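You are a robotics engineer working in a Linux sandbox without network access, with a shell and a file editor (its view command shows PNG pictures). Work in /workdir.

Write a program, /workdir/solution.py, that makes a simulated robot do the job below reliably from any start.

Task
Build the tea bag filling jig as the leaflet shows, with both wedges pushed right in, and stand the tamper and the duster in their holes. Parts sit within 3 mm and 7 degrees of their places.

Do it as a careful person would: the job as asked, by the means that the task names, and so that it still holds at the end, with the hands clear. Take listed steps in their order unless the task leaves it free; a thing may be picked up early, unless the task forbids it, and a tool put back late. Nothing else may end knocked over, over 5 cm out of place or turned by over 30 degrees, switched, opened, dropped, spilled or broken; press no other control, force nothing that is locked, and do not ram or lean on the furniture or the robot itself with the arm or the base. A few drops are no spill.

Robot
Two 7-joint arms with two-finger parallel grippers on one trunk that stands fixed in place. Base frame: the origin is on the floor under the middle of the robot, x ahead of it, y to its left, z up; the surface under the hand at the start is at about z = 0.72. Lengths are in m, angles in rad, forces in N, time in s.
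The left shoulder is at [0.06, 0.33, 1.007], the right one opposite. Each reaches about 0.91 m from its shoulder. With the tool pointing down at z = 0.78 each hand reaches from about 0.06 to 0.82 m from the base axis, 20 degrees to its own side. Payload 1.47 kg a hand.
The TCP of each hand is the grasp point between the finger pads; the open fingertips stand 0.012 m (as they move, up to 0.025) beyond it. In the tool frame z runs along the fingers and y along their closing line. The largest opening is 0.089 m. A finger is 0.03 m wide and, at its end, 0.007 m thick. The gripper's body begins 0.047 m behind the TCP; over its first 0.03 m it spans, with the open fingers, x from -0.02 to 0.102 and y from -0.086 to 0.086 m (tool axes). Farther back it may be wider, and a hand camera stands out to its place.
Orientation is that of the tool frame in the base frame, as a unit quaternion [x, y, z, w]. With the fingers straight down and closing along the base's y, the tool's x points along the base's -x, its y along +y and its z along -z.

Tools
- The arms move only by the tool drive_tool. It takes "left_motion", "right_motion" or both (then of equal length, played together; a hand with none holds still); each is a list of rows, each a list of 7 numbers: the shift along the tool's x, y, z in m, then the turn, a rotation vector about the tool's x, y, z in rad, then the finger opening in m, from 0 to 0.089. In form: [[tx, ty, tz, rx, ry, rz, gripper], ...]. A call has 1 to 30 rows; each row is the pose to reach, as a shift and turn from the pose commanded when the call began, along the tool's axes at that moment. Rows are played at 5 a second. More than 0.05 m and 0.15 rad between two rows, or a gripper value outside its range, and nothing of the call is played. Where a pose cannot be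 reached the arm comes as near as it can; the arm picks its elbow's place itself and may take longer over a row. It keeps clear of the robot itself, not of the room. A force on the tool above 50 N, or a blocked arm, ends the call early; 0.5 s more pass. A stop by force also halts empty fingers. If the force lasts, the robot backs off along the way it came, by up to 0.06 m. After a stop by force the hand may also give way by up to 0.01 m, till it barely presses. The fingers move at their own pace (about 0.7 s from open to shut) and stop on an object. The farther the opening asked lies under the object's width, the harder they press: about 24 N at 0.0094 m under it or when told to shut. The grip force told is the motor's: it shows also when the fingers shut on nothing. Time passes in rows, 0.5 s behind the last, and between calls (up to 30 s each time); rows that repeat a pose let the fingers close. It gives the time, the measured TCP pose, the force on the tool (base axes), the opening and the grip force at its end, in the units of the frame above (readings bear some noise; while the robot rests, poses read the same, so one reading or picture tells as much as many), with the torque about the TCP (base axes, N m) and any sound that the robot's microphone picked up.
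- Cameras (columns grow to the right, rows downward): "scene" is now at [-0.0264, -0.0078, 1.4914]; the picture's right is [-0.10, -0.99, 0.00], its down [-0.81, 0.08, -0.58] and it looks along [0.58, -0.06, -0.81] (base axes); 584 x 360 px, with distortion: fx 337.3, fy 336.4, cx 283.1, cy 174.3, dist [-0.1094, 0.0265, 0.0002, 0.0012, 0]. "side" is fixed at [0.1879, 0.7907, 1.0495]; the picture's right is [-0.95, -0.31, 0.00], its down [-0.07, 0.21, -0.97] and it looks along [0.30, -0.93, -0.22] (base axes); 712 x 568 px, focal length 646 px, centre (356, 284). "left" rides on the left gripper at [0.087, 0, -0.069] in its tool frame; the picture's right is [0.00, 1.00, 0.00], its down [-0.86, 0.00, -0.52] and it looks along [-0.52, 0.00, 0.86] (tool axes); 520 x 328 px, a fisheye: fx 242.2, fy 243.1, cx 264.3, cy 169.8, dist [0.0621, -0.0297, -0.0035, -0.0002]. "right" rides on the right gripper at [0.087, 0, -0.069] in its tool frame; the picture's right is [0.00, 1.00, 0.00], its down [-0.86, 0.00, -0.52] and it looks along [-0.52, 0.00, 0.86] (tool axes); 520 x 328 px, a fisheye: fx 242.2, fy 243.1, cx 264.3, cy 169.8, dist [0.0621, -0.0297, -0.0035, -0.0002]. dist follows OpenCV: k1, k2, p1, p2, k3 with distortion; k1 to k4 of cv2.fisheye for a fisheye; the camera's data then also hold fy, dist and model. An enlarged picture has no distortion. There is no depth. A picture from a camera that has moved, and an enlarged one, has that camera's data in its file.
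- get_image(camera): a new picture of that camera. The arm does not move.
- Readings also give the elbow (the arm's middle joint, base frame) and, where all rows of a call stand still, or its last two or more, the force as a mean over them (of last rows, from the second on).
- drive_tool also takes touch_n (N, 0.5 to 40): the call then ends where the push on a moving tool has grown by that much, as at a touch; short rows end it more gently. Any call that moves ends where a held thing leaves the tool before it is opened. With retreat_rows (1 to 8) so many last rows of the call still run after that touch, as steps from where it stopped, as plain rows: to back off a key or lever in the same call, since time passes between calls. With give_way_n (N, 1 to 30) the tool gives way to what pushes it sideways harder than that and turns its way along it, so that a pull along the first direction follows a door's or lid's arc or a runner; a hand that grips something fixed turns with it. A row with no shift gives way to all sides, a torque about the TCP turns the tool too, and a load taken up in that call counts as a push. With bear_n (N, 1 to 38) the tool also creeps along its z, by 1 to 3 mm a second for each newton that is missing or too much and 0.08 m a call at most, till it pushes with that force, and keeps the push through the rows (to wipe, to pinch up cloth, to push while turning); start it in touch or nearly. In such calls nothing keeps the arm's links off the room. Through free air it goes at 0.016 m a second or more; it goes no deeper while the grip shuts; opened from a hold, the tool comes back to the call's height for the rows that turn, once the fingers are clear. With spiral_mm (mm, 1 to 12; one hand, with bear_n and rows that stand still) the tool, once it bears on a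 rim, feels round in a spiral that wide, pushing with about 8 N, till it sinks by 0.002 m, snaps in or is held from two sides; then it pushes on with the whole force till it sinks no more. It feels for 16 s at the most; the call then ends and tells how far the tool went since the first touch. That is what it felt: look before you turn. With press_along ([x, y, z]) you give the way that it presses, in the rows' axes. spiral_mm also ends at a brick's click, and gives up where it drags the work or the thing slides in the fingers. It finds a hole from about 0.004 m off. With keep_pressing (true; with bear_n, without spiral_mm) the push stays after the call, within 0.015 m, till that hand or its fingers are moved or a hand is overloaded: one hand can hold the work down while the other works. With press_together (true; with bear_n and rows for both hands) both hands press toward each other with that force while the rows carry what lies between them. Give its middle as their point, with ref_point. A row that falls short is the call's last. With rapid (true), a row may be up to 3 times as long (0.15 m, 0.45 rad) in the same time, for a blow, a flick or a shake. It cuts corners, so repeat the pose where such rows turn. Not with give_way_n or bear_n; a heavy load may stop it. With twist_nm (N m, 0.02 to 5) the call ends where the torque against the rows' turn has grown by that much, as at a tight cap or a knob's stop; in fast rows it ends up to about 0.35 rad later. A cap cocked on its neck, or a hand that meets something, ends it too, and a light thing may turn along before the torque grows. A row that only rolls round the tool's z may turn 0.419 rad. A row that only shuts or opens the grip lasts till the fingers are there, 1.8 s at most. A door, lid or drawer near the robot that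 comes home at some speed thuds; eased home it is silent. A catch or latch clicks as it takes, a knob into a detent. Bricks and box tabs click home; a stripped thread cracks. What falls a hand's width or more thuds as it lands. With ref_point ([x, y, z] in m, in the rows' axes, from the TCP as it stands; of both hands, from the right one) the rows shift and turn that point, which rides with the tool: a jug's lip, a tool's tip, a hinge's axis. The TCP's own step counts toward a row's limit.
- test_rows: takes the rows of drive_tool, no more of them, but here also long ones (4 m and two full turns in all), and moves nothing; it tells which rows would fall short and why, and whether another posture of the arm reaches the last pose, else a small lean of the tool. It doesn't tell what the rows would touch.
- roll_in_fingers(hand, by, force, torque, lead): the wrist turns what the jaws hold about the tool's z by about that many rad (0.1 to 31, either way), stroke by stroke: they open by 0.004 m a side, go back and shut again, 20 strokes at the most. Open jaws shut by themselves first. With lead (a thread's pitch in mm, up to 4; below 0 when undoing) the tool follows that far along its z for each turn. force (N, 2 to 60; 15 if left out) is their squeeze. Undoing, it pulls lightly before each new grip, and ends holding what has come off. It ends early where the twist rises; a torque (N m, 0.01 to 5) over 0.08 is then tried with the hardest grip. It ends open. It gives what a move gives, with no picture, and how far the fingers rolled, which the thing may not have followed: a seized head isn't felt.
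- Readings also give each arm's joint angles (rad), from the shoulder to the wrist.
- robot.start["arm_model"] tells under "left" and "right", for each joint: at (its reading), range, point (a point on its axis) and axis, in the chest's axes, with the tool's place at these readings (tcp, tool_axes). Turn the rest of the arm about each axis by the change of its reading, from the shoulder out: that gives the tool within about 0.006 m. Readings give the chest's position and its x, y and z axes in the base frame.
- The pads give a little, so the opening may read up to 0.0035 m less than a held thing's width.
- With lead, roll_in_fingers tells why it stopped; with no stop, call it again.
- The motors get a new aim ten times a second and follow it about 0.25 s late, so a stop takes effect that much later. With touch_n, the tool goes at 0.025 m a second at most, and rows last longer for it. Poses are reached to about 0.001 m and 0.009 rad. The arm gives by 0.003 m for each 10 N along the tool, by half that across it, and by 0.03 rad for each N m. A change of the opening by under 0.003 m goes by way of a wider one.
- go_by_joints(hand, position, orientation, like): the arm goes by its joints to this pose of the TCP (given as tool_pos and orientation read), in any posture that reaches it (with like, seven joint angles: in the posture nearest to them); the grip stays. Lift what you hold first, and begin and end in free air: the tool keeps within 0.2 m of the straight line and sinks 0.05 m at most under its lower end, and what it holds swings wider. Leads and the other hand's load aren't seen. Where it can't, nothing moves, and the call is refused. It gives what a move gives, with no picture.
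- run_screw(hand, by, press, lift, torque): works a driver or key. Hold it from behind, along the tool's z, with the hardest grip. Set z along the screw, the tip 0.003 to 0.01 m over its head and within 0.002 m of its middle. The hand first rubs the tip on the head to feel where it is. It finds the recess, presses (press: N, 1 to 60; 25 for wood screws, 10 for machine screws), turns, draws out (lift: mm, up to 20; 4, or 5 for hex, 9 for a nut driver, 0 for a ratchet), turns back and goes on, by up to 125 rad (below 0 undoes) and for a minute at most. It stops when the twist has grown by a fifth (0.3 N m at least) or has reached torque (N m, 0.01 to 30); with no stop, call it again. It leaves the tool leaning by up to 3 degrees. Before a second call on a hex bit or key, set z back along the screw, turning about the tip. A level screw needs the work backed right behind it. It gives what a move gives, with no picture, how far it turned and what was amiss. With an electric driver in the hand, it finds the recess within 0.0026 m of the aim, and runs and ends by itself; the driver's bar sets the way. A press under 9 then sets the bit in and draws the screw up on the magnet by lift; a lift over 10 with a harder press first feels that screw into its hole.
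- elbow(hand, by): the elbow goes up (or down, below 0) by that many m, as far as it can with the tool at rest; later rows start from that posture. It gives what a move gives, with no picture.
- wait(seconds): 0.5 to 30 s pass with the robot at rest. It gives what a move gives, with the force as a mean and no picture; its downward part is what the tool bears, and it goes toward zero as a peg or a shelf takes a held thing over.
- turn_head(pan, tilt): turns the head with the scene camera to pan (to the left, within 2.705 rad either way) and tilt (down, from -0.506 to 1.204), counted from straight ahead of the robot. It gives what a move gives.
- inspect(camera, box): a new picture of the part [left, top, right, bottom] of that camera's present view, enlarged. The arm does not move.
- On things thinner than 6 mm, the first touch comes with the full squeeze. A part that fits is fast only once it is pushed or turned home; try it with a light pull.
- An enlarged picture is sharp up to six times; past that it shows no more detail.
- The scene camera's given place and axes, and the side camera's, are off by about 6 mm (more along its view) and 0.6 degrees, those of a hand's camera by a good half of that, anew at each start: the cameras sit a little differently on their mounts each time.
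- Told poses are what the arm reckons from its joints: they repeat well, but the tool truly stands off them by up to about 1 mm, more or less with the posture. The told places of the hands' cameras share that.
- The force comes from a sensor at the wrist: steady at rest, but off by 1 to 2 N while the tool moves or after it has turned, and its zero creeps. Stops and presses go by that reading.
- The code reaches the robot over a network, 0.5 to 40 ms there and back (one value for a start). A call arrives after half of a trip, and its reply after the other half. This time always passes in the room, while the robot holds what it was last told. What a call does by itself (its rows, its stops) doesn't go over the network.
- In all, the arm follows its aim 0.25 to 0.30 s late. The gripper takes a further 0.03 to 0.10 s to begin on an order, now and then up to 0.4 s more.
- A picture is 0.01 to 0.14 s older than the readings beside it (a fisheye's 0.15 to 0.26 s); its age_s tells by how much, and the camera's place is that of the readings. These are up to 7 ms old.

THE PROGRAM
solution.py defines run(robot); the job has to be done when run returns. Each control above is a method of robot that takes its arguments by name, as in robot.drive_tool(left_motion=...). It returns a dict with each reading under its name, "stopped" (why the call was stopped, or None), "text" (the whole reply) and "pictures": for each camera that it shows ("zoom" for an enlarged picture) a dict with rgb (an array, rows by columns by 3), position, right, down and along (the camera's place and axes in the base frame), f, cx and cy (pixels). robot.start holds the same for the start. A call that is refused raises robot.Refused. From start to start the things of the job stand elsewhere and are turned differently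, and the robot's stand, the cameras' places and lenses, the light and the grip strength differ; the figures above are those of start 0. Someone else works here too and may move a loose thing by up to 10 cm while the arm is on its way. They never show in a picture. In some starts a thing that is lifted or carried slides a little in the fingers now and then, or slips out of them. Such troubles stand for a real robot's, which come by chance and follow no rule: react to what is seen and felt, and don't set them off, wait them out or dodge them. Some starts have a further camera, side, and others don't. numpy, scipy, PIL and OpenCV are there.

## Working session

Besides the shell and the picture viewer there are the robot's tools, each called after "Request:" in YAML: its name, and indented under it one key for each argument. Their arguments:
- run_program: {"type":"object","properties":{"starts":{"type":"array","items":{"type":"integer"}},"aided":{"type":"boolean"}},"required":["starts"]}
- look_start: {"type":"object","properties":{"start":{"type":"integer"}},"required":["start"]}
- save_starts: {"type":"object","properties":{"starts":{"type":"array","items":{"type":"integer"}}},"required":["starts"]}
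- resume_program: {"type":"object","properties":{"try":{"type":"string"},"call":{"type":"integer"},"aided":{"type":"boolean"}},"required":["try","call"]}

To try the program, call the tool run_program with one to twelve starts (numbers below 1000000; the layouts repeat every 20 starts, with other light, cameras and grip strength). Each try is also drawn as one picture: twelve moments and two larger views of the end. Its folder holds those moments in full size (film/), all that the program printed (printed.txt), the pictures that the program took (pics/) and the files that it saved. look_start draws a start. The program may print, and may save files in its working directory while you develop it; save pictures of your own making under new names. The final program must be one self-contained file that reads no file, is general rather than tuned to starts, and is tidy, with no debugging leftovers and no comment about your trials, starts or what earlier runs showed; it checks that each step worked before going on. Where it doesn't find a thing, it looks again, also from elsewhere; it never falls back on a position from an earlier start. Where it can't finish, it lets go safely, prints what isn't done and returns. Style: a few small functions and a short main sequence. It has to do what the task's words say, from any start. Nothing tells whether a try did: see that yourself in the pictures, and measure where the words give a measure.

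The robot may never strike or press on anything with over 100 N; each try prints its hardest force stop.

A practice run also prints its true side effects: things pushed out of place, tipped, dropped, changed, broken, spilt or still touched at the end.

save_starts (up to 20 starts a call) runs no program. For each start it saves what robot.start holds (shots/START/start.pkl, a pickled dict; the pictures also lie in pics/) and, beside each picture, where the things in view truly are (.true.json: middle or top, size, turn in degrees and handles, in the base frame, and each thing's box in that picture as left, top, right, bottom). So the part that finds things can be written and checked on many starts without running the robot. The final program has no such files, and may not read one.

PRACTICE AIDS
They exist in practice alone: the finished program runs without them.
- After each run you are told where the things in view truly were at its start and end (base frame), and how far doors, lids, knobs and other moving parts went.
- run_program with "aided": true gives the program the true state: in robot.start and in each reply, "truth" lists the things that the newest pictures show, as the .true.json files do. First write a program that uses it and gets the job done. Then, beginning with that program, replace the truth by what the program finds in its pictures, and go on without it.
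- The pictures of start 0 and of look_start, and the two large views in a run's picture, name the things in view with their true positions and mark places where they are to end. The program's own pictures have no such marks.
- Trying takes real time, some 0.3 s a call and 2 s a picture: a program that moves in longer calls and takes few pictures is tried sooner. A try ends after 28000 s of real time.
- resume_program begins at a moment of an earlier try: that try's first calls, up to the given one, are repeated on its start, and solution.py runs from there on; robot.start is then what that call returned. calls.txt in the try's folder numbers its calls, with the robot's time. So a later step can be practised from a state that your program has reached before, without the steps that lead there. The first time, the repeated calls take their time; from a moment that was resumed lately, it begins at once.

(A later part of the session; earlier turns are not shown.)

Request:
run_program:
  starts: [80,81,82,83,91,94,86,89]

```text
start 80: the program ran to its end; ended at 900 s after 536 calls; force stops 0; side effects: none; picture: runs/025_start80/film.png
truly, at the start (base frame, m): jig base middle [0.59, -0.115, 0.732], turned -90.0 degrees; bag holder middle [0.378, -0.13, 0.757], turned 71.0 degrees; bag holder middle [0.468, -0.508, 0.757], turned 53.0 degrees; bag holder middle [0.48, -0.412, 0.757], turned 1.0 degrees; bag holder middle [0.411, -0.39, 0.757], turned -128.0 degrees; upright middle [0.555, -0.452, 0.783], turned -43.0 degrees; upright middle [0.56, -0.361, 0.783], turned -163.0 degrees; funnel bar middle [0.46, -0.14, 0.726], turned -93.0 degrees; locking wedge middle [0.368, -0.038, 0.729], turned -65.0 degrees; locking wedge middle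 [0.372, 0.143, 0.729], turned 78.0 degrees; leaf funnel middle [0.436, 0.147, 0.757], turned -40.0 degrees; leaf funnel middle [0.629, 0.268, 0.761], turned -86.0 degrees; leaf funnel middle [0.598, 0.138, 0.757], turned 79.0 degrees; leaf funnel middle [0.425, 0.27, 0.757], turned -105.0 degrees; leaf tamper middle [0.632, -0.445, 0.771], turned -90.0 degrees; leaf duster middle [0.632, -0.5, 0.772], turned -90.0 degrees
truly, at the end (base frame, m): jig base middle [0.59, -0.115, 0.732], turned -90.0 degrees; bag holder middle [0.61, -0.146, 0.765], turned 90.0 degrees; bag holder middle [0.611, -0.208, 0.765], turned 90.0 degrees; bag holder middle [0.61, -0.084, 0.765], turned 90.0 degrees; bag holder middle [0.611, -0.022, 0.765], turned -90.0 degrees; upright middle [0.61, 0.025, 0.791], turned 90.0 degrees; upright middle [0.61, -0.255, 0.791], turned -90.0 degrees; funnel bar middle [0.611, -0.115, 0.83], turned -90.0 degrees; locking wedge middle [0.611, -0.262, 0.845], turned -90.0 degrees; locking wedge middle [0.611, 0.031, 0.845], turned 90.0 degrees; leaf funnel middle [0.61, -0.147, 0.83], turned 8.0 degrees; leaf funnel middle [0.611, -0.085, 0.83], turned -120.0 degrees; leaf funnel middle [0.611, -0.208, 0.83], turned 94.0 degrees; leaf funnel middle [0.611, -0.023, 0.83], turned -120.0 degrees; leaf tamper middle [0.555, -0.065, 0.775], turned -47.0 degrees; leaf duster middle [0.556, -0.166, 0.776], turned -59.0 degrees
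Setback: the funnel is not where it was.
The jig is built.

start 81: the program ran to its end; ended at 798 s after 488 calls; force stops 0; side effects: none; picture: runs/025_start81/film.png
truly, at the start (base frame, m): jig base middle [0.59, -0.115, 0.732], turned -90.0 degrees; bag holder middle [0.536, -0.408, 0.757], turned -1.0 degrees; bag holder middle [0.424, -0.454, 0.757], turned 93.0 degrees; bag holder middle [0.409, -0.114, 0.757], turned 93.0 degrees; bag holder middle [0.523, -0.479, 0.757], turned -123.0 degrees; upright middle [0.438, -0.356, 0.783], turned 117.0 degrees; upright middle [0.387, -0.269, 0.783], turned -163.0 degrees; funnel bar middle [0.481, -0.129, 0.726], turned -92.0 degrees; locking wedge middle [0.416, 0.158, 0.729], turned 177.0 degrees; locking wedge middle [0.431, 0.26, 0.729], turned -24.0 degrees; leaf funnel middle [0.613, 0.096, 0.757], turned -66.0 degrees; leaf funnel middle [0.522, 0.107, 0.757], turned 163.0 degrees; leaf funnel middle [0.397, 0.021, 0.757], turned -156.0 degrees; leaf funnel middle [0.6, 0.309, 0.757], turned 172.0 degrees; leaf tamper middle [0.619, -0.463, 0.771], turned -90.0 degrees; leaf duster middle [0.619, -0.518, 0.772], turned -90.0 degrees
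truly, at the end (base frame, m): jig base middle [0.59, -0.115, 0.732], turned -90.0 degrees; bag holder middle [0.611, -0.084, 0.765], turned 90.0 degrees; bag holder middle [0.61, -0.021, 0.765], turned -90.0 degrees; bag holder middle [0.61, -0.146, 0.765], turned 90.0 degrees; bag holder middle [0.611, -0.208, 0.765], turned -90.0 degrees; upright middle [0.61, -0.255, 0.791], turned 90.0 degrees; upright middle [0.61, 0.025, 0.791], turned -90.0 degrees; funnel bar middle [0.611, -0.115, 0.83], turned -90.0 degrees; locking wedge middle [0.61, -0.261, 0.845], turned -90.0 degrees; locking wedge middle [0.611, 0.031, 0.845], turned 90.0 degrees; leaf funnel middle [0.612, -0.022, 0.83], turned -85.0 degrees; leaf funnel middle [0.611, -0.209, 0.83], turned 129.0 degrees; leaf funnel middle [0.611, -0.146, 0.83], turned 179.0 degrees; leaf funnel middle [0.612, -0.084, 0.83], turned 141.0 degrees; leaf tamper middle [0.556, -0.065, 0.775], turned -48.0 degrees; leaf duster middle [0.556, -0.165, 0.776], turned -45.0 degrees
The jig is built.

start 82: the program ran to its end; ended at 908 s after 523 calls; force stops 0; side effects: none; picture: runs/025_start82/film.png
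truly, at the start (base frame, m): jig base middle [0.59, -0.015, 0.732], turned -90.0 degrees; bag holder middle [0.498, -0.25, 0.757], turned 171.0 degrees; bag holder middle [0.411, -0.21, 0.757], turned -118.0 degrees; bag holder middle [0.456, -0.408, 0.757], turned -146.0 degrees; bag holder middle [0.535, -0.436, 0.757], turned 134.0 degrees; upright middle [0.488, -0.317, 0.783], turned 21.0 degrees; upright middle [0.443, -0.326, 0.783], turned -174.0 degrees; funnel bar middle [0.49, 0.007, 0.726], turned 90.0 degrees; locking wedge middle [0.453, 0.248, 0.729], turned 82.0 degrees; locking wedge middle [0.388, 0.285, 0.729], turned 58.0 degrees; leaf funnel middle [0.566, 0.188, 0.757], turned 91.0 degrees; leaf funnel middle [0.407, 0.136, 0.757], turned -124.0 degrees; leaf funnel middle [0.41, 0.403, 0.757], turned -95.0 degrees; leaf funnel middle [0.604, 0.379, 0.757], turned -169.0 degrees; leaf tamper middle [0.609, -0.369, 0.771], turned -90.0 degrees; leaf duster middle [0.609, -0.424, 0.772], turned -90.0 degrees
truly, at the end (base frame, m): jig base middle [0.59, -0.015, 0.732], turned -90.0 degrees; bag holder middle [0.61, 0.079, 0.765], turned 90.0 degrees; bag holder middle [0.61, -0.107, 0.765], turned -90.0 degrees; bag holder middle [0.61, -0.046, 0.765], turned -89.0 degrees; bag holder middle [0.61, 0.016, 0.765], turned 90.0 degrees; upright middle [0.61, -0.155, 0.791], turned 90.0 degrees; upright middle [0.61, 0.125, 0.791], turned -90.0 degrees; funnel bar middle [0.611, -0.015, 0.83], turned 90.0 degrees; locking wedge middle [0.61, -0.161, 0.845], turned -90.0 degrees; locking wedge middle [0.61, 0.131, 0.845], turned 90.0 degrees; leaf funnel middle [0.611, -0.108, 0.83], turned 120.0 degrees; leaf funnel middle [0.611, 0.016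, 0.83], turned -122.0 degrees; leaf funnel middle [0.611, -0.047, 0.83], turned -134.0 degrees; leaf funnel middle [0.611, 0.077, 0.83], turned 162.0 degrees; leaf tamper middle [0.556, 0.035, 0.775], turned -45.0 degrees; leaf duster middle [0.555, -0.065, 0.776], turned -29.0 degrees
The jig is built.

start 83: the program ran to its end; ended at 856 s after 539 calls; force stops 0; side effects: none; picture: runs/025_start83/film.png
truly, at the start (base frame, m): jig base middle [0.59, -0.115, 0.732], turned -90.0 degrees; bag holder middle [0.391, -0.246, 0.757], turned -99.0 degrees; bag holder middle [0.404, -0.326, 0.757], turned -5.0 degrees; bag holder middle [0.496, -0.516, 0.757], turned 34.0 degrees; bag holder middle [0.553, -0.41, 0.757], turned -25.0 degrees; upright middle [0.396, -0.09, 0.783], turned -165.0 degrees; upright middle [0.461, -0.437, 0.783], turned 15.0 degrees; funnel bar middle [0.486, -0.178, 0.726], turned -91.0 degrees; locking wedge middle [0.408, 0.065, 0.729], turned 38.0 degrees; locking wedge middle [0.417, 0.2, 0.729], turned -145.0 degrees; leaf funnel middle [0.505, 0.225, 0.757], turned -8.0 degrees; leaf funnel middle [0.491, 0.132, 0.757], turned -27.0 degrees; leaf funnel middle [0.413, 0.301, 0.757], turned -95.0 degrees; leaf funnel middle [0.605, 0.099, 0.761], turned -88.0 degrees; leaf tamper middle [0.632, -0.445, 0.771], turned -90.0 degrees; leaf duster middle [0.632, -0.5, 0.772], turned -90.0 degrees
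truly, at the end (base frame, m): jig base middle [0.59, -0.115, 0.732], turned -90.0 degrees; bag holder middle [0.61, -0.208, 0.765], turned -90.0 degrees; bag holder middle [0.611, -0.083, 0.765], turned 90.0 degrees; bag holder middle [0.61, -0.022, 0.765], turned 90.0 degrees; bag holder middle [0.61, -0.146, 0.765], turned 90.0 degrees; upright middle [0.61, 0.025, 0.791], turned -90.0 degrees; upright middle [0.61, -0.255, 0.791], turned 90.0 degrees; funnel bar middle [0.61, -0.115, 0.83], turned -90.0 degrees; locking wedge middle [0.61, 0.031, 0.845], turned 90.0 degrees; locking wedge middle [0.61, -0.261, 0.845], turned -90.0 degrees; leaf funnel middle [0.61, -0.084, 0.83], turned -35.0 degrees; leaf funnel middle [0.61, -0.207, 0.83], turned -59.0 degrees; leaf funnel middle [0.61, -0.022, 0.83], turned -119.0 degrees; leaf funnel middle [0.61, -0.146, 0.83], turned -91.0 degrees; leaf tamper middle [0.556, -0.065, 0.775], turned -44.0 degrees; leaf duster middle [0.556, -0.166, 0.776], turned -60.0 degrees
The jig is built.

start 91: the program ran to its end; ended at 794 s after 490 calls; force stops 0; side effects: none; picture: runs/025_start91/film.png
truly, at the start (base frame, m): jig base middle [0.59, -0.165, 0.732], turned -90.0 degrees; bag holder middle [0.47, -0.391, 0.757], turned -116.0 degrees; bag holder middle [0.396, -0.367, 0.757], turned -123.0 degrees; bag holder middle [0.399, -0.518, 0.757], turned -32.0 degrees; bag holder middle [0.517, -0.54, 0.757], turned -134.0 degrees; upright middle [0.513, -0.474, 0.783], turned 62.0 degrees; upright middle [0.485, -0.598, 0.783], turned -85.0 degrees; funnel bar middle [0.425, -0.136, 0.726], turned 100.0 degrees; locking wedge middle [0.387, 0.169, 0.729], turned -47.0 degrees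; locking wedge middle [0.394, 0.111, 0.729], turned -75.0 degrees; leaf funnel middle [0.614, 0.273, 0.757], turned -120.0 degrees; leaf funnel middle [0.607, 0.177, 0.761], turned -90.0 degrees; leaf funnel middle [0.617, 0.047, 0.757], turned 50.0 degrees; leaf funnel middle [0.516, 0.249, 0.757], turned 103.0 degrees; leaf tamper middle [0.608, -0.523, 0.771], turned -90.0 degrees; leaf duster middle [0.608, -0.578, 0.772], turned -90.0 degrees
truly, at the end (base frame, m): jig base middle [0.59, -0.165, 0.732], turned -90.0 degrees; bag holder middle [0.61, -0.258, 0.765], turned -90.0 degrees; bag holder middle [0.611, -0.195, 0.765], turned -90.0 degrees; bag holder middle [0.61, -0.072, 0.765], turned 90.0 degrees; bag holder middle [0.61, -0.134, 0.765], turned -90.0 degrees; upright middle [0.61, -0.305, 0.791], turned 90.0 degrees; upright middle [0.61, -0.025, 0.791], turned 90.0 degrees; funnel bar middle [0.611, -0.165, 0.83], turned 90.0 degrees; locking wedge middle [0.611, -0.019, 0.845], turned 90.0 degrees; locking wedge middle [0.611, -0.311, 0.845], turned -90.0 degrees; leaf funnel middle [0.61, -0.134, 0.83], turned -137.0 degrees; leaf funnel middle [0.612, -0.258, 0.83], turned -58.0 degrees; leaf funnel middle [0.611, -0.071, 0.83], turned 95.0 degrees; leaf funnel middle [0.612, -0.195, 0.83], turned 131.0 degrees; leaf tamper middle [0.556, -0.115, 0.775], turned -45.0 degrees; leaf duster middle [0.556, -0.215, 0.776], turned -46.0 degrees
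The jig is built.

start 94: the program ran to its end; ended at 1184 s after 699 calls; force stops 0; side effects: none; picture: runs/025_start94/film.png
truly, at the start (base frame, m): jig base middle [0.64, -0.015, 0.732], turned -90.0 degrees; bag holder middle [0.462, -0.396, 0.757], turned -170.0 degrees; bag holder middle [0.569, -0.252, 0.757], turned -136.0 degrees; bag holder middle [0.554, -0.411, 0.757], turned 104.0 degrees; bag holder middle [0.437, -0.223, 0.757], turned -139.0 degrees; upright middle [0.511, -0.287, 0.783], turned 173.0 degrees; upright middle [0.509, -0.347, 0.783], turned -90.0 degrees; funnel bar middle [0.537, -0.019, 0.726], turned -89.0 degrees; locking wedge middle [0.516, 0.203, 0.729], turned -111.0 degrees; locking wedge middle [0.442, 0.256, 0.729], turned 4.0 degrees; leaf funnel middle [0.576, 0.34, 0.757], turned -131.0 degrees; leaf funnel middle [0.663, 0.319, 0.761], turned -82.0 degrees; leaf funnel middle [0.446, 0.177, 0.757], turned -163.0 degrees; leaf funnel middle [0.463, 0.31, 0.757], turned 178.0 degrees; leaf tamper middle [0.656, -0.337, 0.771], turned -99.0 degrees; leaf duster middle [0.648, -0.391, 0.772], turned -99.0 degrees
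truly, at the end (base frame, m): jig base middle [0.64, -0.015, 0.732], turned -90.0 degrees; bag holder middle [0.66, -0.107, 0.765], turned 90.0 degrees; bag holder middle [0.659, -0.045, 0.765], turned -90.0 degrees; bag holder middle [0.661, 0.078, 0.765], turned -90.0 degrees; bag holder middle [0.661, 0.016, 0.765], turned -90.0 degrees; upright middle [0.66, 0.125, 0.791], turned -90.0 degrees; upright middle [0.66, -0.155, 0.791], turned -90.0 degrees; funnel bar middle [0.661, -0.015, 0.83], turned -90.0 degrees; locking wedge middle [0.661, -0.162, 0.845], turned -90.0 degrees; locking wedge middle [0.66, 0.131, 0.845], turned 90.0 degrees; leaf funnel middle [0.661, -0.046, 0.83], turned -162.0 degrees; leaf funnel middle [0.661, 0.078, 0.83], turned -120.0 degrees; leaf funnel middle [0.661, 0.015, 0.83], turned -163.0 degrees; leaf funnel middle [0.661, -0.108, 0.83], turned 130.0 degrees; leaf tamper middle [0.606, 0.035, 0.775], turned -47.0 degrees; leaf duster middle [0.605, -0.065, 0.776], turned -60.0 degrees
Setback: the right hand was stopped on its way (stopped in row 6 (right hand): the held thing left the tool; the commanded pose is now the measured one).
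Setback: the right hand was stopped on its way (stopped (right hand): the held thing left the tool; the commanded pose is now the measured one).
Setback: the left hand was stopped on its way (stopped (left hand): the held thing left the tool; the commanded pose is now the measured one).
The jig is built.

start 86: the program ran to its end; ended at 813 s after 490 calls; force stops 0; side effects: none; picture: runs/025_start86/film.png
truly, at the start (base frame, m): jig base middle [0.64, -0.015, 0.732], turned -90.0 degrees; bag holder middle [0.504, -0.247, 0.757], turned -107.0 degrees; bag holder middle [0.503, -0.411, 0.757], turned 58.0 degrees; bag holder middle [0.426, -0.351, 0.757], turned -93.0 degrees; bag holder middle [0.443, -0.206, 0.757], turned -79.0 degrees; upright middle [0.519, -0.325, 0.783], turned -49.0 degrees; upright middle [0.581, -0.386, 0.783], turned 114.0 degrees; funnel bar middle [0.533, -0.019, 0.726], turned -93.0 degrees; locking wedge middle [0.432, 0.142, 0.729], turned 70.0 degrees; locking wedge middle [0.442, 0.355, 0.729], turned 98.0 degrees; leaf funnel middle [0.575, 0.353, 0.761], turned -86.0 degrees; leaf funnel middle [0.5, 0.214, 0.757], turned -120.0 degrees; leaf funnel middle [0.445, 0.016, 0.757], turned 144.0 degrees; leaf funnel middle [0.664, 0.275, 0.761], turned -86.0 degrees; leaf tamper middle [0.664, -0.341, 0.771], turned -97.0 degrees; leaf duster middle [0.657, -0.396, 0.772], turned -97.0 degrees
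truly, at the end (base frame, m): jig base middle [0.64, -0.015, 0.732], turned -90.0 degrees; bag holder middle [0.66, -0.046, 0.765], turned -90.0 degrees; bag holder middle [0.66, 0.078, 0.765], turned -90.0 degrees; bag holder middle [0.661, 0.016, 0.765], turned -90.0 degrees; bag holder middle [0.66, -0.108, 0.765], turned -90.0 degrees; upright middle [0.66, 0.125, 0.791], turned 90.0 degrees; upright middle [0.66, -0.155, 0.791], turned 90.0 degrees; funnel bar middle [0.66, -0.015, 0.83], turned -90.0 degrees; locking wedge middle [0.661, -0.161, 0.845], turned -90.0 degrees; locking wedge middle [0.66, 0.131, 0.845], turned 90.0 degrees; leaf funnel middle [0.661, 0.078, 0.83], turned -106.0 degrees; leaf funnel middle [0.66, 0.016, 0.83], turned -133.0 degrees; leaf funnel middle [0.66, -0.107, 0.83], turned 115.0 degrees; leaf funnel middle [0.66, -0.046, 0.83], turned -105.0 degrees; leaf tamper middle [0.605, 0.035, 0.775], turned -61.0 degrees; leaf duster middle [0.605, -0.065, 0.776], turned -60.0 degrees
The jig is built.

start 89: the program ran to its end; ended at 965 s after 577 calls; force stops 0; side effects: none; picture: runs/025_start89/film.png
truly, at the start (base frame, m): jig base middle [0.69, -0.165, 0.732], turned -90.0 degrees; bag holder middle [0.492, -0.385, 0.757], turned -106.0 degrees; bag holder middle [0.512, -0.501, 0.757], turned -92.0 degrees; bag holder middle [0.513, -0.24, 0.757], turned -100.0 degrees; bag holder middle [0.595, -0.398, 0.757], turned -1.0 degrees; upright middle [0.634, -0.529, 0.783], turned -39.0 degrees; upright middle [0.571, -0.492, 0.783], turned -4.0 degrees; funnel bar middle [0.585, -0.165, 0.726], turned -88.0 degrees; locking wedge middle [0.52, 0.071, 0.729], turned 36.0 degrees;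 locking wedge middle [0.5, 0.227, 0.729], turned -47.0 degrees; leaf funnel middle [0.618, 0.243, 0.757], turned -132.0 degrees; leaf funnel middle [0.721, 0.234, 0.757], turned 144.0 degrees; leaf funnel middle [0.494, -0.098, 0.757], turned 168.0 degrees; leaf funnel middle [0.551, 0.148, 0.757], turned -179.0 degrees; leaf tamper middle [0.732, -0.495, 0.771], turned -90.0 degrees; leaf duster middle [0.732, -0.55, 0.772], turned -90.0 degrees
truly, at the end (base frame, m): jig base middle [0.69, -0.165, 0.732], turned -90.0 degrees; bag holder middle [0.71, -0.258, 0.765], turned -90.0 degrees; bag holder middle [0.71, -0.072, 0.765], turned -89.0 degrees; bag holder middle [0.711, -0.196, 0.765], turned -90.0 degrees; bag holder middle [0.71, -0.134, 0.765], turned -90.0 degrees; upright middle [0.71, -0.025, 0.791], turned 90.0 degrees; upright middle [0.71, -0.305, 0.791], turned 90.0 degrees; funnel bar middle [0.711, -0.165, 0.83], turned -90.0 degrees; locking wedge middle [0.711, -0.019, 0.845], turned 90.0 degrees; locking wedge middle [0.711, -0.312, 0.845], turned -90.0 degrees; leaf funnel middle [0.711, -0.072, 0.83], turned -132.0 degrees; leaf funnel middle [0.711, -0.134, 0.83], turned 143.0 degrees; leaf funnel middle [0.712, -0.259, 0.83], turned 110.0 degrees; leaf funnel middle [0.712, -0.196, 0.83], turned 152.0 degrees; leaf tamper middle [0.656, -0.115, 0.775], turned -47.0 degrees; leaf duster middle [0.656, -0.215, 0.776], turned -60.0 degrees
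Setback: the funnel is not where it was.
The jig is built.
```

View /workdir/runs/025_start94/film.png

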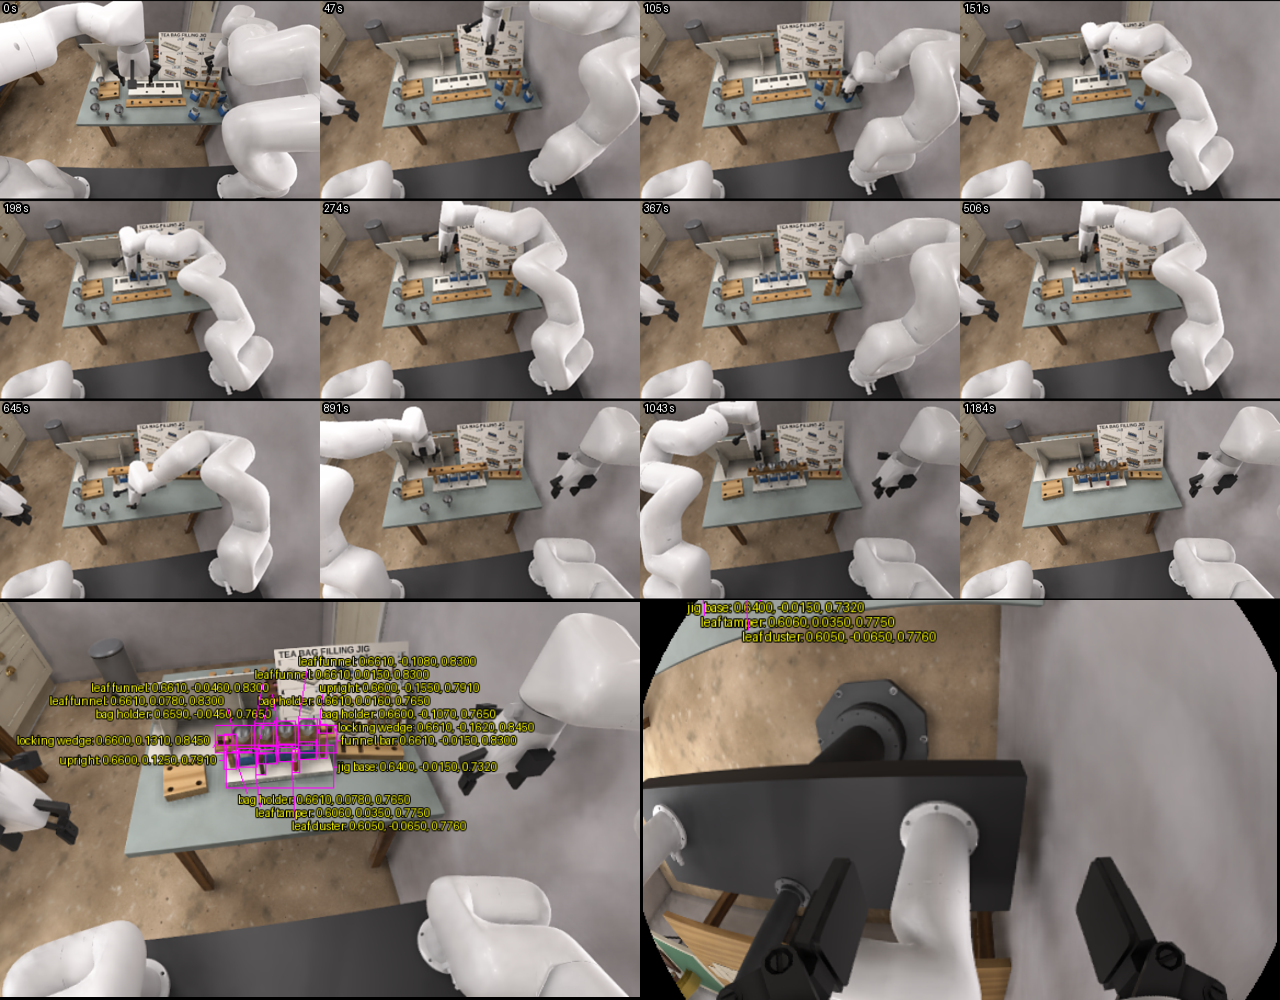

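```bash
cd /workdir; for d in runs/025_*; do echo $d $(grep -c CAUGHT $d/log.txt) $(grep CAUGHT $d/log.txt | awk '{print $2}' | sort | uniq -c | tr '\n' ' ') $(grep -c SOUND $d/log.txt); done; grep -h "SOUND" runs/025_*/log.txt | sort | uniq -c | head; cat dev/lg.sh
```

```text
runs/025_start80 0 0
runs/025_start81 0 0
runs/025_start82 0 0
runs/025_start83 9 9 bar 0
runs/025_start86 0 0
runs/025_start89 4 2 holder 2 upright 0
runs/025_start91 0 0
runs/025_start94 6 6 upright 0
#!/bin/bash
# compact log: drop joint angles
sed -e 's/ q\[[^]]*\]//' -e 's/the commanded pose is now.*//' -e 's/\.0\([],]\)/\1/g' -e 's/, / /g' -e 's/  */ /g' runs/$1/log.txt | cut -c1-${2:-200}
```

```bash
cd /workdir; dev/lg.sh 025_start83 170 | awk '/PLAN bar/{p=1} /PLAN wedge/{p=0} p' | head -90
```

```text
PLAN bar bar right 2.49 [-103.9 -62.6 0.2] [-1.000e-02 -1.500e-01 8.889e+01] [ 20. 0. 103.] [ 0. 0. 90.]
 #190 322s r drive [0 0 0 0 0 0 63] -> [609.5 24.3 921.7] F[-0.2 -0.2 -0.1] g62.8 
 #191 327s r go_by -> [486 -177.2 813.2] F[-0.7 -0.5 0] g62.8 
pick bar right moved [-0.1 -0.9 0.1] [0. 0.15 0.01] 1.0 0.78
 #194 332s r drive [0.1 -1 69.6 1.7 1.1 4.6 63] {'touch_n': 5} -> [487.9 -176.6 743.6] F[-0.1 -0.4 0] g62.8 
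 #195 333s r drive [0 0 0 0 0 0 42] -> [487.2 -176.8 743.6] F[-0.1 -0.2 -0.2] g54.0 
 #196 335s r drive [-0 -0.3 -100 -0 0 0 42] -> [487.5 -177.3 843.7] F[0.2 0 -1.4] g54.0 
 #197 337s r go_by -> [610.6 -113.9 949.3] F[0.5 -0.4 -1.3] g54.0 
 #198 339s r drive [-0 0 40 0 0 0 42] {'touch_n': 8} -> [609.8 -114.1 909.2] F[-0.2 0.1 -1.3] g54.0 
 reg [0. 0. 0.] [ 0. 0. -0.] 0.0 0.0
 reg [ 0.7 -0.2 -0.6] [ 0.02 -0.03 0.01] 0.9 0.73
 held [-0.5 -1.3 0.6] [ 0.3 0.37 -0.41] 0.76 0.88
 vs seat [ 0.3 -1.3 62.5] [-0.38 0.46 0.3 ]
 #202 344s r drive [0.5 1.1 21.5 -6.6 -7.9 5.2 42] {'touch_n': 6} -> [608.6 -115 887.5] F[-0.4 0.2 -1.3] g54.0 
 reg [-2.6 -0. 1. ] [-0.01 0.08 -0.03] 1.0 0.08
 reg [ 0.5 -0.1 -0.4] [ 0.05 -0.03 0.03] 0.91 0.7
 held [ 0.4 -0.2 -0.4] [-0.19 -0.19 0.21] 0.64 0.87
 vs seat [-0.6 -2.4 39.9] [ 0.06 -0.23 -0.05]
 #206 348s r drive [-0.6 2.5 4.9 1 4.1 -0.9 42] {'touch_n': 6} -> [606.1 -114.4 882.5] F[0.1 -0.1 -1.3] g54.0 
 #207 351s r drive [-0.1 0.2 8.1 3.8 4.1 -0.9 42] {'touch_n': 6} -> [607.2 -113.4 878.7] F[-0.1 -0.3 1.1] g54.0 stopped in row 6 (right hand): the force on the tool chang
 CAUGHT bar 31.3
 #208 351s r drive [-0 -0 -3.7 -0 -0 -0 42] {'touch_n': 12} -> [606.3 -113.7 881.9] F[0.1 0.1 -1.7] g54.0 
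 #209 352s r drive [-0.4 0.4 -0.5 -3.2 -0.1 -0.9 42] {'touch_n': 6} -> [606.4 -113.8 883] F[-0.2 -0.1 -1.5] g54.0 
 #210 354s r drive [-0.5 0.5 8.6 5.3 2.7 -2.3 42] {'touch_n': 6} -> [606.6 -112.3 878.6] F[0.1 0 0.6] g54.0 stopped in row 6 (right hand): the force on the tool changed b
 CAUGHT bar 31.2
 #211 355s r drive [-0 -0 -3.8 -0 -0 0 42] {'touch_n': 12} -> [605.6 -113.5 882.1] F[-0.2 0.1 -1.6] g54.0 
 reg [0. 0. 0.] [ 0. 0. -0.] 0.0 0.0
 reg [ 0.5 -0.1 -0.4] [ 0.04 -0.03 0.02] 0.9 0.68
 held [-0.3 0.4 0.2] [ 0.12 0.26 -0.17] 0.77 0.87
 vs seat [ 0.6 3. 35.6] [0.02 0.69 0.34]
 #215 359s r drive [0.9 -3.1 -5.4 0.4 -11.9 5.9 42] {'touch_n': 6} -> [609.3 -114.3 887.5] F[0.2 0.2 -1.5] g54.0 
 reg [-2. -0. 0.8] [-0.03 0.06 -0.08] 1.0 0.08
 reg [ 0.5 -0.1 -0.4] [ 0.04 -0.03 0.02] 0.9 0.7
 held [0.1 0.1 0.6] [0.04 0.24 0.04] 0.69 0.87
 vs seat [ 0.1 -2.2 39.8] [-0.16 0.16 0.06]
 #219 364s r drive [0.3 2.2 4.7 -2.8 -2.9 1.1 42] {'touch_n': 6} -> [606.4 -113.9 882.5] F[0 -0.1 -1] g54.0 
 #220 366s r drive [0.7 -0.5 7.6 -1.4 -1.4 1 42] {'touch_n': 6} -> [607.3 -114.7 875.8] F[0.3 -0.1 -0.3] g54.0 
 #221 368s r drive [0.5 0.5 35.9 4.2 1.4 -1.9 42] {'touch_n': 6} -> [607.9 -114.1 863.9] F[-0.1 0.3 0.6] g54.0 stopped in row 7 (right hand): the force on the tool change
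 CAUGHT bar 16.0
 #222 369s r drive [-0.3 0 -19 0 0 -0 42] {'touch_n': 12} -> [607 -114.8 882.4] F[0.4 0.2 -1.4] g54.0 
 #223 370s r drive [-1.4 0.1 -0.5 -5.7 5.6 -3.2 42] {'touch_n': 6} -> [607.2 -113.7 883.3] F[-0.1 0.3 -1.3] g54.0 
 #224 371s r drive [-0.2 0.2 8.4 4.2 1.4 3.8 42] {'touch_n': 6} -> [606.9 -112.9 875.7] F[0.7 0.1 -0.4] g54.0 
 #225 373s r drive [0.9 -0.1 35.8 -4.3 -1.4 -4.6 42] {'touch_n': 6} -> [607.4 -112.8 863.5] F[0 0.3 0.4] g54.0 stopped in row 7 (right hand): the force on the tool change
 CAUGHT bar 15.6
 #226 374s r drive [-0.2 -0 -19.4 -0 -0 0 42] {'touch_n': 12} -> [607 -113.4 883.1] F[-0.2 0 -1.5] g54.0 
 #227 375s r drive [2 0 0.1 1.4 1.4 3.8 42] {'touch_n': 6} -> [606.7 -114.6 882.7] F[0 0.2 -1.6] g54.0 
 #228 377s r drive [0.9 -0.2 7.8 2.7 -8.6 -4.6 42] {'touch_n': 6} -> [607.2 -116.1 874.9] F[0.1 -0.2 -1.1] g54.0 
 #229 379s r drive [-0.1 0.5 35 1.4 1.4 1 42] {'touch_n': 6} -> [607.3 -114.8 863.8] F[0.6 0.8 0.2] g54.0 stopped in row 7 (right hand): the force on the tool changed by 
 CAUGHT bar 15.9
 #230 380s r drive [-0.2 -0.1 -19.1 -0 0 -0 42] {'touch_n': 12} -> [606.7 -115.7 882.9] F[0.1 0.5 -1.6] g54.0 
 #231 381s r drive [-1.3 -1.5 -0 -7.1 -1.4 1 42] {'touch_n': 6} -> [608.9 -114.9 882.9] F[-0.3 0.4 -1.6] g54.0 
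 #232 383s r drive [-0.4 0.6 8 1.4 1.4 -1.8 42] {'touch_n': 6} -> [608.1 -114.5 874.9] F[0.4 0.2 -0.8] g54.0 
 #233 384s r drive [0.3 -0.2 35 1.4 4.2 -1.8 42] {'touch_n': 6} -> [608.7 -113.3 863.6] F[-0.5 -0.5 0.4] g54.0 stopped in row 7 (right hand): the force on the tool change
 CAUGHT bar 15.7
 #234 386s r drive [-0.2 0.1 -19.3 0 0 -0 42] {'touch_n': 12} -> [607.9 -114.5 883.4] F[0.1 0.8 -1.7] g54.0 
 #235 387s r drive [-0.1 2.3 0.5 -1.4 -1.4 1 42] {'touch_n': 6} -> [605.7 -113.9 883.4] F[0.7 -0.3 -1.4] g54.0 
 #236 388s r drive [0.6 0 8.5 2.8 -0 1 42] {'touch_n': 6} -> [605.4 -114.7 874.6] F[0.3 0.3 -0.7] g54.0 
 #237 390s r drive [0.1 -0.3 34.7 2.8 5.6 -1.8 42] {'touch_n': 6} -> [605.8 -114.2 863.9] F[0.5 0.3 -1.6] g54.0 stopped in row 7 (right hand): the force on the tool chang
 CAUGHT bar 16.0
 #238 392s r drive [-0.2 -0.1 -19 0 -0 0 42] {'touch_n': 12} -> [606 -114.4 882.9] F[0.3 -0.3 -2] g54.0 
 #239 392s r drive [-2 -0.9 -0 -2.8 0 2.4 42] {'touch_n': 6} -> [606.5 -112.1 882.3] F[0.1 0.2 -1.2] g54.0 
 #240 394s r drive [0.4 -0.4 7.4 -1.4 1.4 2.4 42] {'touch_n': 6} -> [606.8 -112.9 874.9] F[0.4 -0.1 -1.3] g54.0 
 #241 396s r drive [-0.1 -0.1 35 4.2 1.3 -7.5 42] {'touch_n': 6} -> [607.8 -112.2 863.6] F[0.6 -0.2 0.1] g54.0 stopped in row 7 (right hand): the force on the tool change
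 CAUGHT bar 15.7
 #242 397s r drive [-0.2 -0 -19.3 0 -0 0 42] {'touch_n': 12} -> [607 -112.6 882.4] F[-0.2 0 -1.5] g54.0 
 #243 398s r drive [3.8 0 -0.6 -1.4 1.4 1 42] {'touch_n': 6} -> [607.4 -116.5 883.2] F[-0.1 0 -1] g54.0 
 #244 400s r drive [0 0.5 8.3 1.4 -1.4 1 42] {'touch_n': 6} -> [607 -115.7 874.8] F[0.3 -0.2 -1] g54.0 
 #245 402s r drive [1.2 0.1 34.9 1.4 -4.3 -1.8 42] {'touch_n': 6} -> [607 -115.2 864] F[0.1 1.2 0.1] g54.0 stopped in row 7 (right hand): the force on the tool changed by
 CAUGHT bar 16.1
 #246 403s r drive [-0.1 -0.1 -18.9 0 0 0 42] {'touch_n': 12} -> [606.3 -116.5 882.9] F[-0.1 -0.1 -1.3] g54.0 
 reg [0. 0. 0.] [ 0. 0. -0.] 0.0 0.0
 reg [ 0.4 0. -0.3] [-0.01 -0.03 -0.02] 0.82 0.68
 slid [-2.7 0.2 0.3] [0.72 5.79 0.2 ] 0.78 0.4
 held [-2.7 0.2 0.3] [0.72 5.79 0.2 ] 0.78 0.87
 vs seat [-1.8 2.5 35.5] [-0.7 6.07 -0.2 ]
 #250 408s r drive [0.8 -2.8 -5.4 -13.6 -105.8 -3.1 42] {'touch_n': 6} -> [610 -117 888.7] F[0.4 1.4 -1.6] g54.0 
 reg [0. 0. 0.] [ 0. 0. -0.] 0.0 0.0
 reg [ 0.4 -0. -0.3] [ 0.02 -0.03 0.01] 0.9 0.7
 held [ 0. 0.2 -0.1] [ 0.51 0.18 -0.18] 0.8 0.86
 vs seat [-1. -0.8 41.5] [-0.52 -0.15 -0.09]
 #254 412s r drive [-0.4 0.5 6.6 -9.2 2.8 -0.5 42] {'touch_n': 6} -> [609.2 -116.5 881.7] F[-0.1 0 -1.3] g54.0 
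 #255 413s r drive [1.4 -0.3 7.5 0.6 -4.3 -1 42] {'touch_n': 6} -> [609 -116.5 873.8] F[0.4 0 -1.3] g54.0 
 #256 416s r drive [4.5 -1 34.5 0.6 4.1 -1 42] {'touch_n': 6} -> [609.6 -116.6 847.7] F[0.3 -0.1 0.2] g54.0 stopped in row 12 (right hand): the force on the tool changed 
 #257 418s r drive [0 0 0 0 0 0 60] -> [608.9 -117.6 847.7] F[-0.2 0 -0.2] g59.6 
 #258 419s r drive [-9.4 1.9 -79.4 0 0 0 60] -> [609 -117.5 927.8] F[-0.1 0.1 -0.4] g59.6 
 reg [ 1.3 -0.1 0.2] [ 0.03 -0.02 0.02] 0.88 0.21
 reg [ 0.5 -0. -0.5] [-0.01 -0.04 -0.02] 0.92 0.69
 seated [-0. 0.6 0.8] [ 0.02 0.01 -0.07] 0.96 0.92
```

```bash
cd /workdir; dev/lg.sh 025_start94 170 | awk '/PLAN upright/{p=1} /PLAN bar/{p=0} p' | grep -v "strange\|stock\|find" | grep -v "go_by\|wait" | head -100
```

```text
PLAN upright upright right 0.14 [-1.305e+02 -3.321e+02 -2.000e-01] [ 9.000e-02 1.000e-02 -8.991e+01] [ 20. -140. 8.] [ -0. -0. -90.]
 #187 353s r drive [0 0 0 0 0 0 30] -> [660.5 74.9 873.2] F[0.1 0 0] g29.9 
 #188 354s r drive [6.8 -0 -39.4 -0 0 0 30] -> [659.5 74.8 912.6] F[0 0 -0.5] g29.9 
 #191 361s r drive [-0.1 0.1 80 0 0 -0 30] -> [509 -347.4 905.8] F[0.3 0.2 -0.7] g29.9 
pick upright right moved [ 0. -0.7 -0.5] [ 0.02 -0.14 -0.05] 0.88 0.93
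 #194 366s r drive [-0.9 -0.2 70.4 -3.4 -0.6 0 30] {'touch_n': 5} -> [508.6 -346.9 835.3] F[0.1 0 0.2] g29.9 
 #195 367s r drive [0 0 0 0 0 0 2] -> [508.3 -346.7 835.3] F[0.3 -0.2 0.1] g14.0 
 #196 369s r drive [0.1 0.4 -160 -0 -0 0 2] -> [508.1 -347.3 996.2] F[0.1 -0.4 -0.2] g14.0 
 #198 375s r drive [-0 -0 60 -0 -0 0 2] {'touch_n': 8} -> [659.8 -155 891.3] F[0.2 0.3 -0.6] g14.0 
 reg [-0.2 0.3 0.3] [-0.03 -0.02 -0.02] 0.81 0.35
 reg [-0. 0.2 -0.1] [ 0.03 0.02 -0.02] 0.89 0.51
 held [-1.7 0.6 0.4] [ 0.08 -0.3 0.22] 0.9 0.73
 vs seat [ 0.8 -2. 46.3] [-0.32 -0. -0.17]
 #202 379s r drive [1.3 -0.7 21.3 0 5.6 -2.9 2] {'touch_n': 6} -> [661.1 -154.9 870.9] F[0.1 -0.3 0] g14.0 
 reg [-0.2 0.3 0.7] [ 0.02 0.02 -0.01] 0.9 0.35
 reg [-0.1 0.2 -0. ] [ 0.03 0.02 -0.02] 0.87 0.49
 held [-0.7 -0.2 -0.6] [0.01 0.42 0.3 ] 0.88 0.72
 vs seat [ 0.1 0.6 25.6] [ 0.59 -0.03 -0.48]
 #206 381s r drive [0.6 -0.1 6.6 0.6 -10.2 -8.4 2] {'touch_n': 6} -> [661.8 -154.4 864] F[0.1 0.1 -0.3] g14.0 
 #207 383s r drive [0 0.1 8.2 0.6 -2.2 -0.4 2] {'touch_n': 6} -> [661.2 -153.9 861.7] F[-0.3 0 -0.3] g14.0 stopped in row 5 (right hand): the force on the tool changed by
 CAUGHT upright 16.9
 #208 384s r drive [-0 0 -2.1 -0 -0 0 2] {'touch_n': 12} -> [662.1 -154.1 863.7] F[0 0.1 -0.5] g14.0 
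 #209 384s r drive [-0.3 -0.6 -0.1 0.6 1.8 -0.4 2] {'touch_n': 6} -> [661.2 -154.1 863.5] F[0 -0.1 -0.4] g14.0 
 #210 386s r drive [0.7 -0.6 7.7 0.6 1.8 -0.4 2] {'touch_n': 6} -> [661.4 -152.9 861.5] F[-0.3 -0.2 0.2] g14.0 stopped in row 5 (right hand): the force on the tool change
 CAUGHT upright 16.7
 #211 387s r drive [-0 0 -2.3 0 0 0 2] {'touch_n': 12} -> [661.3 -154 863.3] F[-0.2 0.1 -0.6] g14.0 
 reg [-0. 0.4 0.6] [ 0.02 0.01 -0.02] 0.79 0.35
 reg [ 0. 0.2 -0. ] [ 0.03 0.02 -0.01] 0.86 0.48
 held [ 0. -0.1 -0.1] [-0.22 0.11 0.14] 0.9 0.72
 vs seat [-0.2 -0.9 18.8] [-0.11 -0.25 -0.15]
 #215 390s r drive [0.6 0.7 -6.3 4.3 1.9 -2.6 2] {'touch_n': 6} -> [662.4 -154.2 869.6] F[-0.1 -0.2 -0.8] g14.0 
 reg [0.1 0.6 0.7] [ 0.01 0. -0.03] 0.83 0.34
 reg [-0. 0.2 -0. ] [ 0.03 0.02 -0.01] 0.87 0.48
 held [-0.1 -0.3 0.2] [ 0.04 -0.17 0.15] 0.93 0.72
 vs seat [-0.7 0.1 25. ] [-0.18 0.26 0.28]
 #219 392s r drive [-0.4 0.2 6 -4.5 3.1 4.9 2] {'touch_n': 6} -> [661.5 -154 864] F[0 0.1 -0.8] g14.0 
 #220 394s r drive [0.6 0.6 8.2 -4.5 -6.9 -5.2 2] {'touch_n': 6} -> [661.6 -153.9 862] F[-0.4 0.2 -0.2] g14.0 stopped in row 5 (right hand): the force on the tool changed
 CAUGHT upright 17.2
 #221 395s r drive [-0 0 -2 -0 -0 -0 2] {'touch_n': 12} -> [661.5 -154.9 863.8] F[-0.1 -0.2 -0.3] g14.0 
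 #222 395s r drive [0.6 -1.3 -0.1 5.4 1.1 -5.2 2] {'touch_n': 6} -> [663 -153 864] F[0.1 -0.2 -0.4] g14.0 
 #223 397s r drive [-0.8 0.6 8.2 -4.5 -0.9 4.8 2] {'touch_n': 6} -> [661.1 -153.5 861.6] F[-0.3 -0.1 -0.1] g14.0 stopped in row 6 (right hand): the force on the tool chan
 CAUGHT upright 16.8
 #224 398s r drive [-0 -0 -2.2 0 0 -0 2] {'touch_n': 12} -> [662.2 -153.6 863.7] F[0 -0.1 -0.5] g14.0 
 #225 399s r drive [-0.1 2 -0.1 -4.5 -1 4.8 2] {'touch_n': 6} -> [661.8 -155.3 863.6] F[0 0.1 -0.2] g14.0 
 #226 400s r drive [0.4 0.3 7.8 5.4 1.1 -5.2 2] {'touch_n': 6} -> [661.6 -155.1 861.8] F[-0.3 0.1 0.1] g14.0 stopped in row 5 (right hand): the force on the tool changed 
 CAUGHT upright 17.0
 #227 401s r drive [-0 0 -2 -0 -0 -0 2] {'touch_n': 12} -> [661.6 -156.2 863.7] F[0.2 0 -0.3] g14.0 
 #228 402s r drive [1.8 -1.6 -0.2 5.4 1.1 -5.2 2] {'touch_n': 6} -> [663.5 -154.3 863.6] F[-0.1 0 -0.4] g14.0 
 #229 403s r drive [-0 0.3 7.8 -4.5 -0.9 4.8 2] {'touch_n': 6} -> [664.1 -153.9 863.2] F[0.1 0 0.3] g14.0 stopped in row 5 (right hand): the force on the tool changed by 
 CAUGHT upright 18.4
 #230 404s r drive [0 -0 -2 -0 -0 -0 2] {'touch_n': 12} -> [663.9 -154.9 865.1] F[0 0.2 -0.3] g14.0 
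 #231 405s r drive [-3.1 -0.3 1.3 -4.5 -1 4.8 2] {'touch_n': 6} -> [660.8 -154.4 863.9] F[0.1 -0.2 -0.3] g14.0 
 #232 406s r drive [0 0.2 8.1 7.5 1.1 -5.1 2] {'touch_n': 6} -> [660.5 -154.6 855.8] F[-0.5 0.1 -0.3] g14.0 
 #233 408s r drive [0.3 0.2 19 -2.6 1.1 4.8 2] {'touch_n': 6} -> [660.9 -154.4 847.5] F[-0.5 -0.1 0.6] g14.0 stopped in row 6 (right hand): the force on the tool changed 
 #234 410s r drive [0 0 0 0 0 0 20] -> [660.9 -154.4 847.2] F[-0.2 0.4 0.4] g20.3 
 #235 411s r drive [-0.6 -0.3 -80 0 -0 0 20] -> [659.9 -154.6 926.6] F[-0.4 0.1 -0.3] g20.3 
 reg [-0.4 0.5 0.1] [-0.04 -0.07 -0.08] 0.8 0.33
 reg [0. 0.2 0. ] [ 0.03 0.02 -0.01] 0.86 0.48
 seated [-0. 0. 0.1] [ 0.11 -0.02 0.54] 0.84 0.83
PLAN upright upright right 1.37 [-1.294e+02 -2.717e+02 -1.000e-01] [-0.01 0.14 -7.32] [ 20. 140. 8.] [-0. 0. 90.]
 #239 415s r drive [0 0 0 0 0 0 30] -> [660.1 -154.4 927.3] F[-0.2 -0.3 0] g29.6 
pick upright right moved [ 0.3 -0.2 -0.6] [ 0.1 -0.17 0.05] 0.9 0.93
 #243 422s r drive [23.5 0.2 66.4 -3.6 -1.5 -3.8 30] {'touch_n': 5} -> [511 -280.3 839.4] F[0 0.2 0] g29.6 
 #244 424s r drive [0 0 0 0 0 0 2] -> [511.1 -280.2 839.6] F[0.3 0.1 0.4] g14.0 
 #245 426s r drive [-55 -0 -150.2 0 -0 0 2] -> [511.7 -279.8 999.9] F[0.1 -0.1 -0.6] g14.0 
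 #247 431s r drive [20.5 0 56.4 -0 -0 -0 2] {'touch_n': 8} -> [652.2 124.8 894.7] F[0.1 0 -0.4] g14.0 
 reg [-0. 1.5 -0.5] [ 0.08 -0.02 -0.08] 0.93 0.25
 reg [0. 0.2 0. ] [ 0.01 0.02 -0.02] 0.85 0.49
 held [-0.2 -0.2 0.3] [-0.42 0.94 -0.01] 0.96 0.7
 vs seat [-0.2 1.5 47.1] [ 0.82 -0.53 0.31]
 #251 434s r drive [7.8 1.5 20.8 10.6 -14.3 1.9 2] {'touch_n': 6} -> [652.1 126 873.5] F[0 0 -0.1] g14.0 
 reg [-0.1 1.3 -0.2] [ 0.1 -0.02 -0.07] 0.89 0.23
 reg [0. 0.2 0.1] [ 0.01 0.01 -0.02] 0.86 0.45
 held [-0.5 0.2 0.7] [-0.08 0.32 -0.19] 0.94 0.71
 vs seat [-0.3 -0. 24.7] [0.42 0.24 0.25]
 #255 437s r drive [2.9 -0 5.1 -2.4 -7.3 5.7 2] {'touch_n': 6} -> [650.7 126.3 867.7] F[-0.1 0.6 -0.4] g14.0 
 #256 439s r drive [2.5 -0.3 7.7 2.1 0.5 -3.3 2] {'touch_n': 6} -> [652.2 126.3 859.6] F[-0.8 0.7 -0.7] g14.0 
 #257 441s r drive [7.9 -0.2 17.3 -3.5 -3.4 -0.2 2] {'touch_n': 6} -> [651.8 126.6 848.2] F[0.2 0.5 0.3] g14.0 stopped in row 7 (right hand): the force on the tool change
 #258 442s r drive [0 0 0 0 0 0 20] -> [650.6 125.6 848.1] F[0.1 -0.2 -0.3] g19.5 
 #259 444s r drive [-29.1 -0.7 -74.5 0 -0 0 20] -> [651.1 125.4 927.3] F[0.2 -0.3 -0.4] g19.5 
 reg [-0.2 1.8 -0.7] [ 0.07 -0.01 -0.07] 0.87 0.17
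 reg [0.1 0.2 0.1] [ 0.01 0.02 -0.04] 0.86 0.45
 seated [-0.1 -0.5 -0.9] [ 0.2 -0.16 0.33] 0.94 0.82
```

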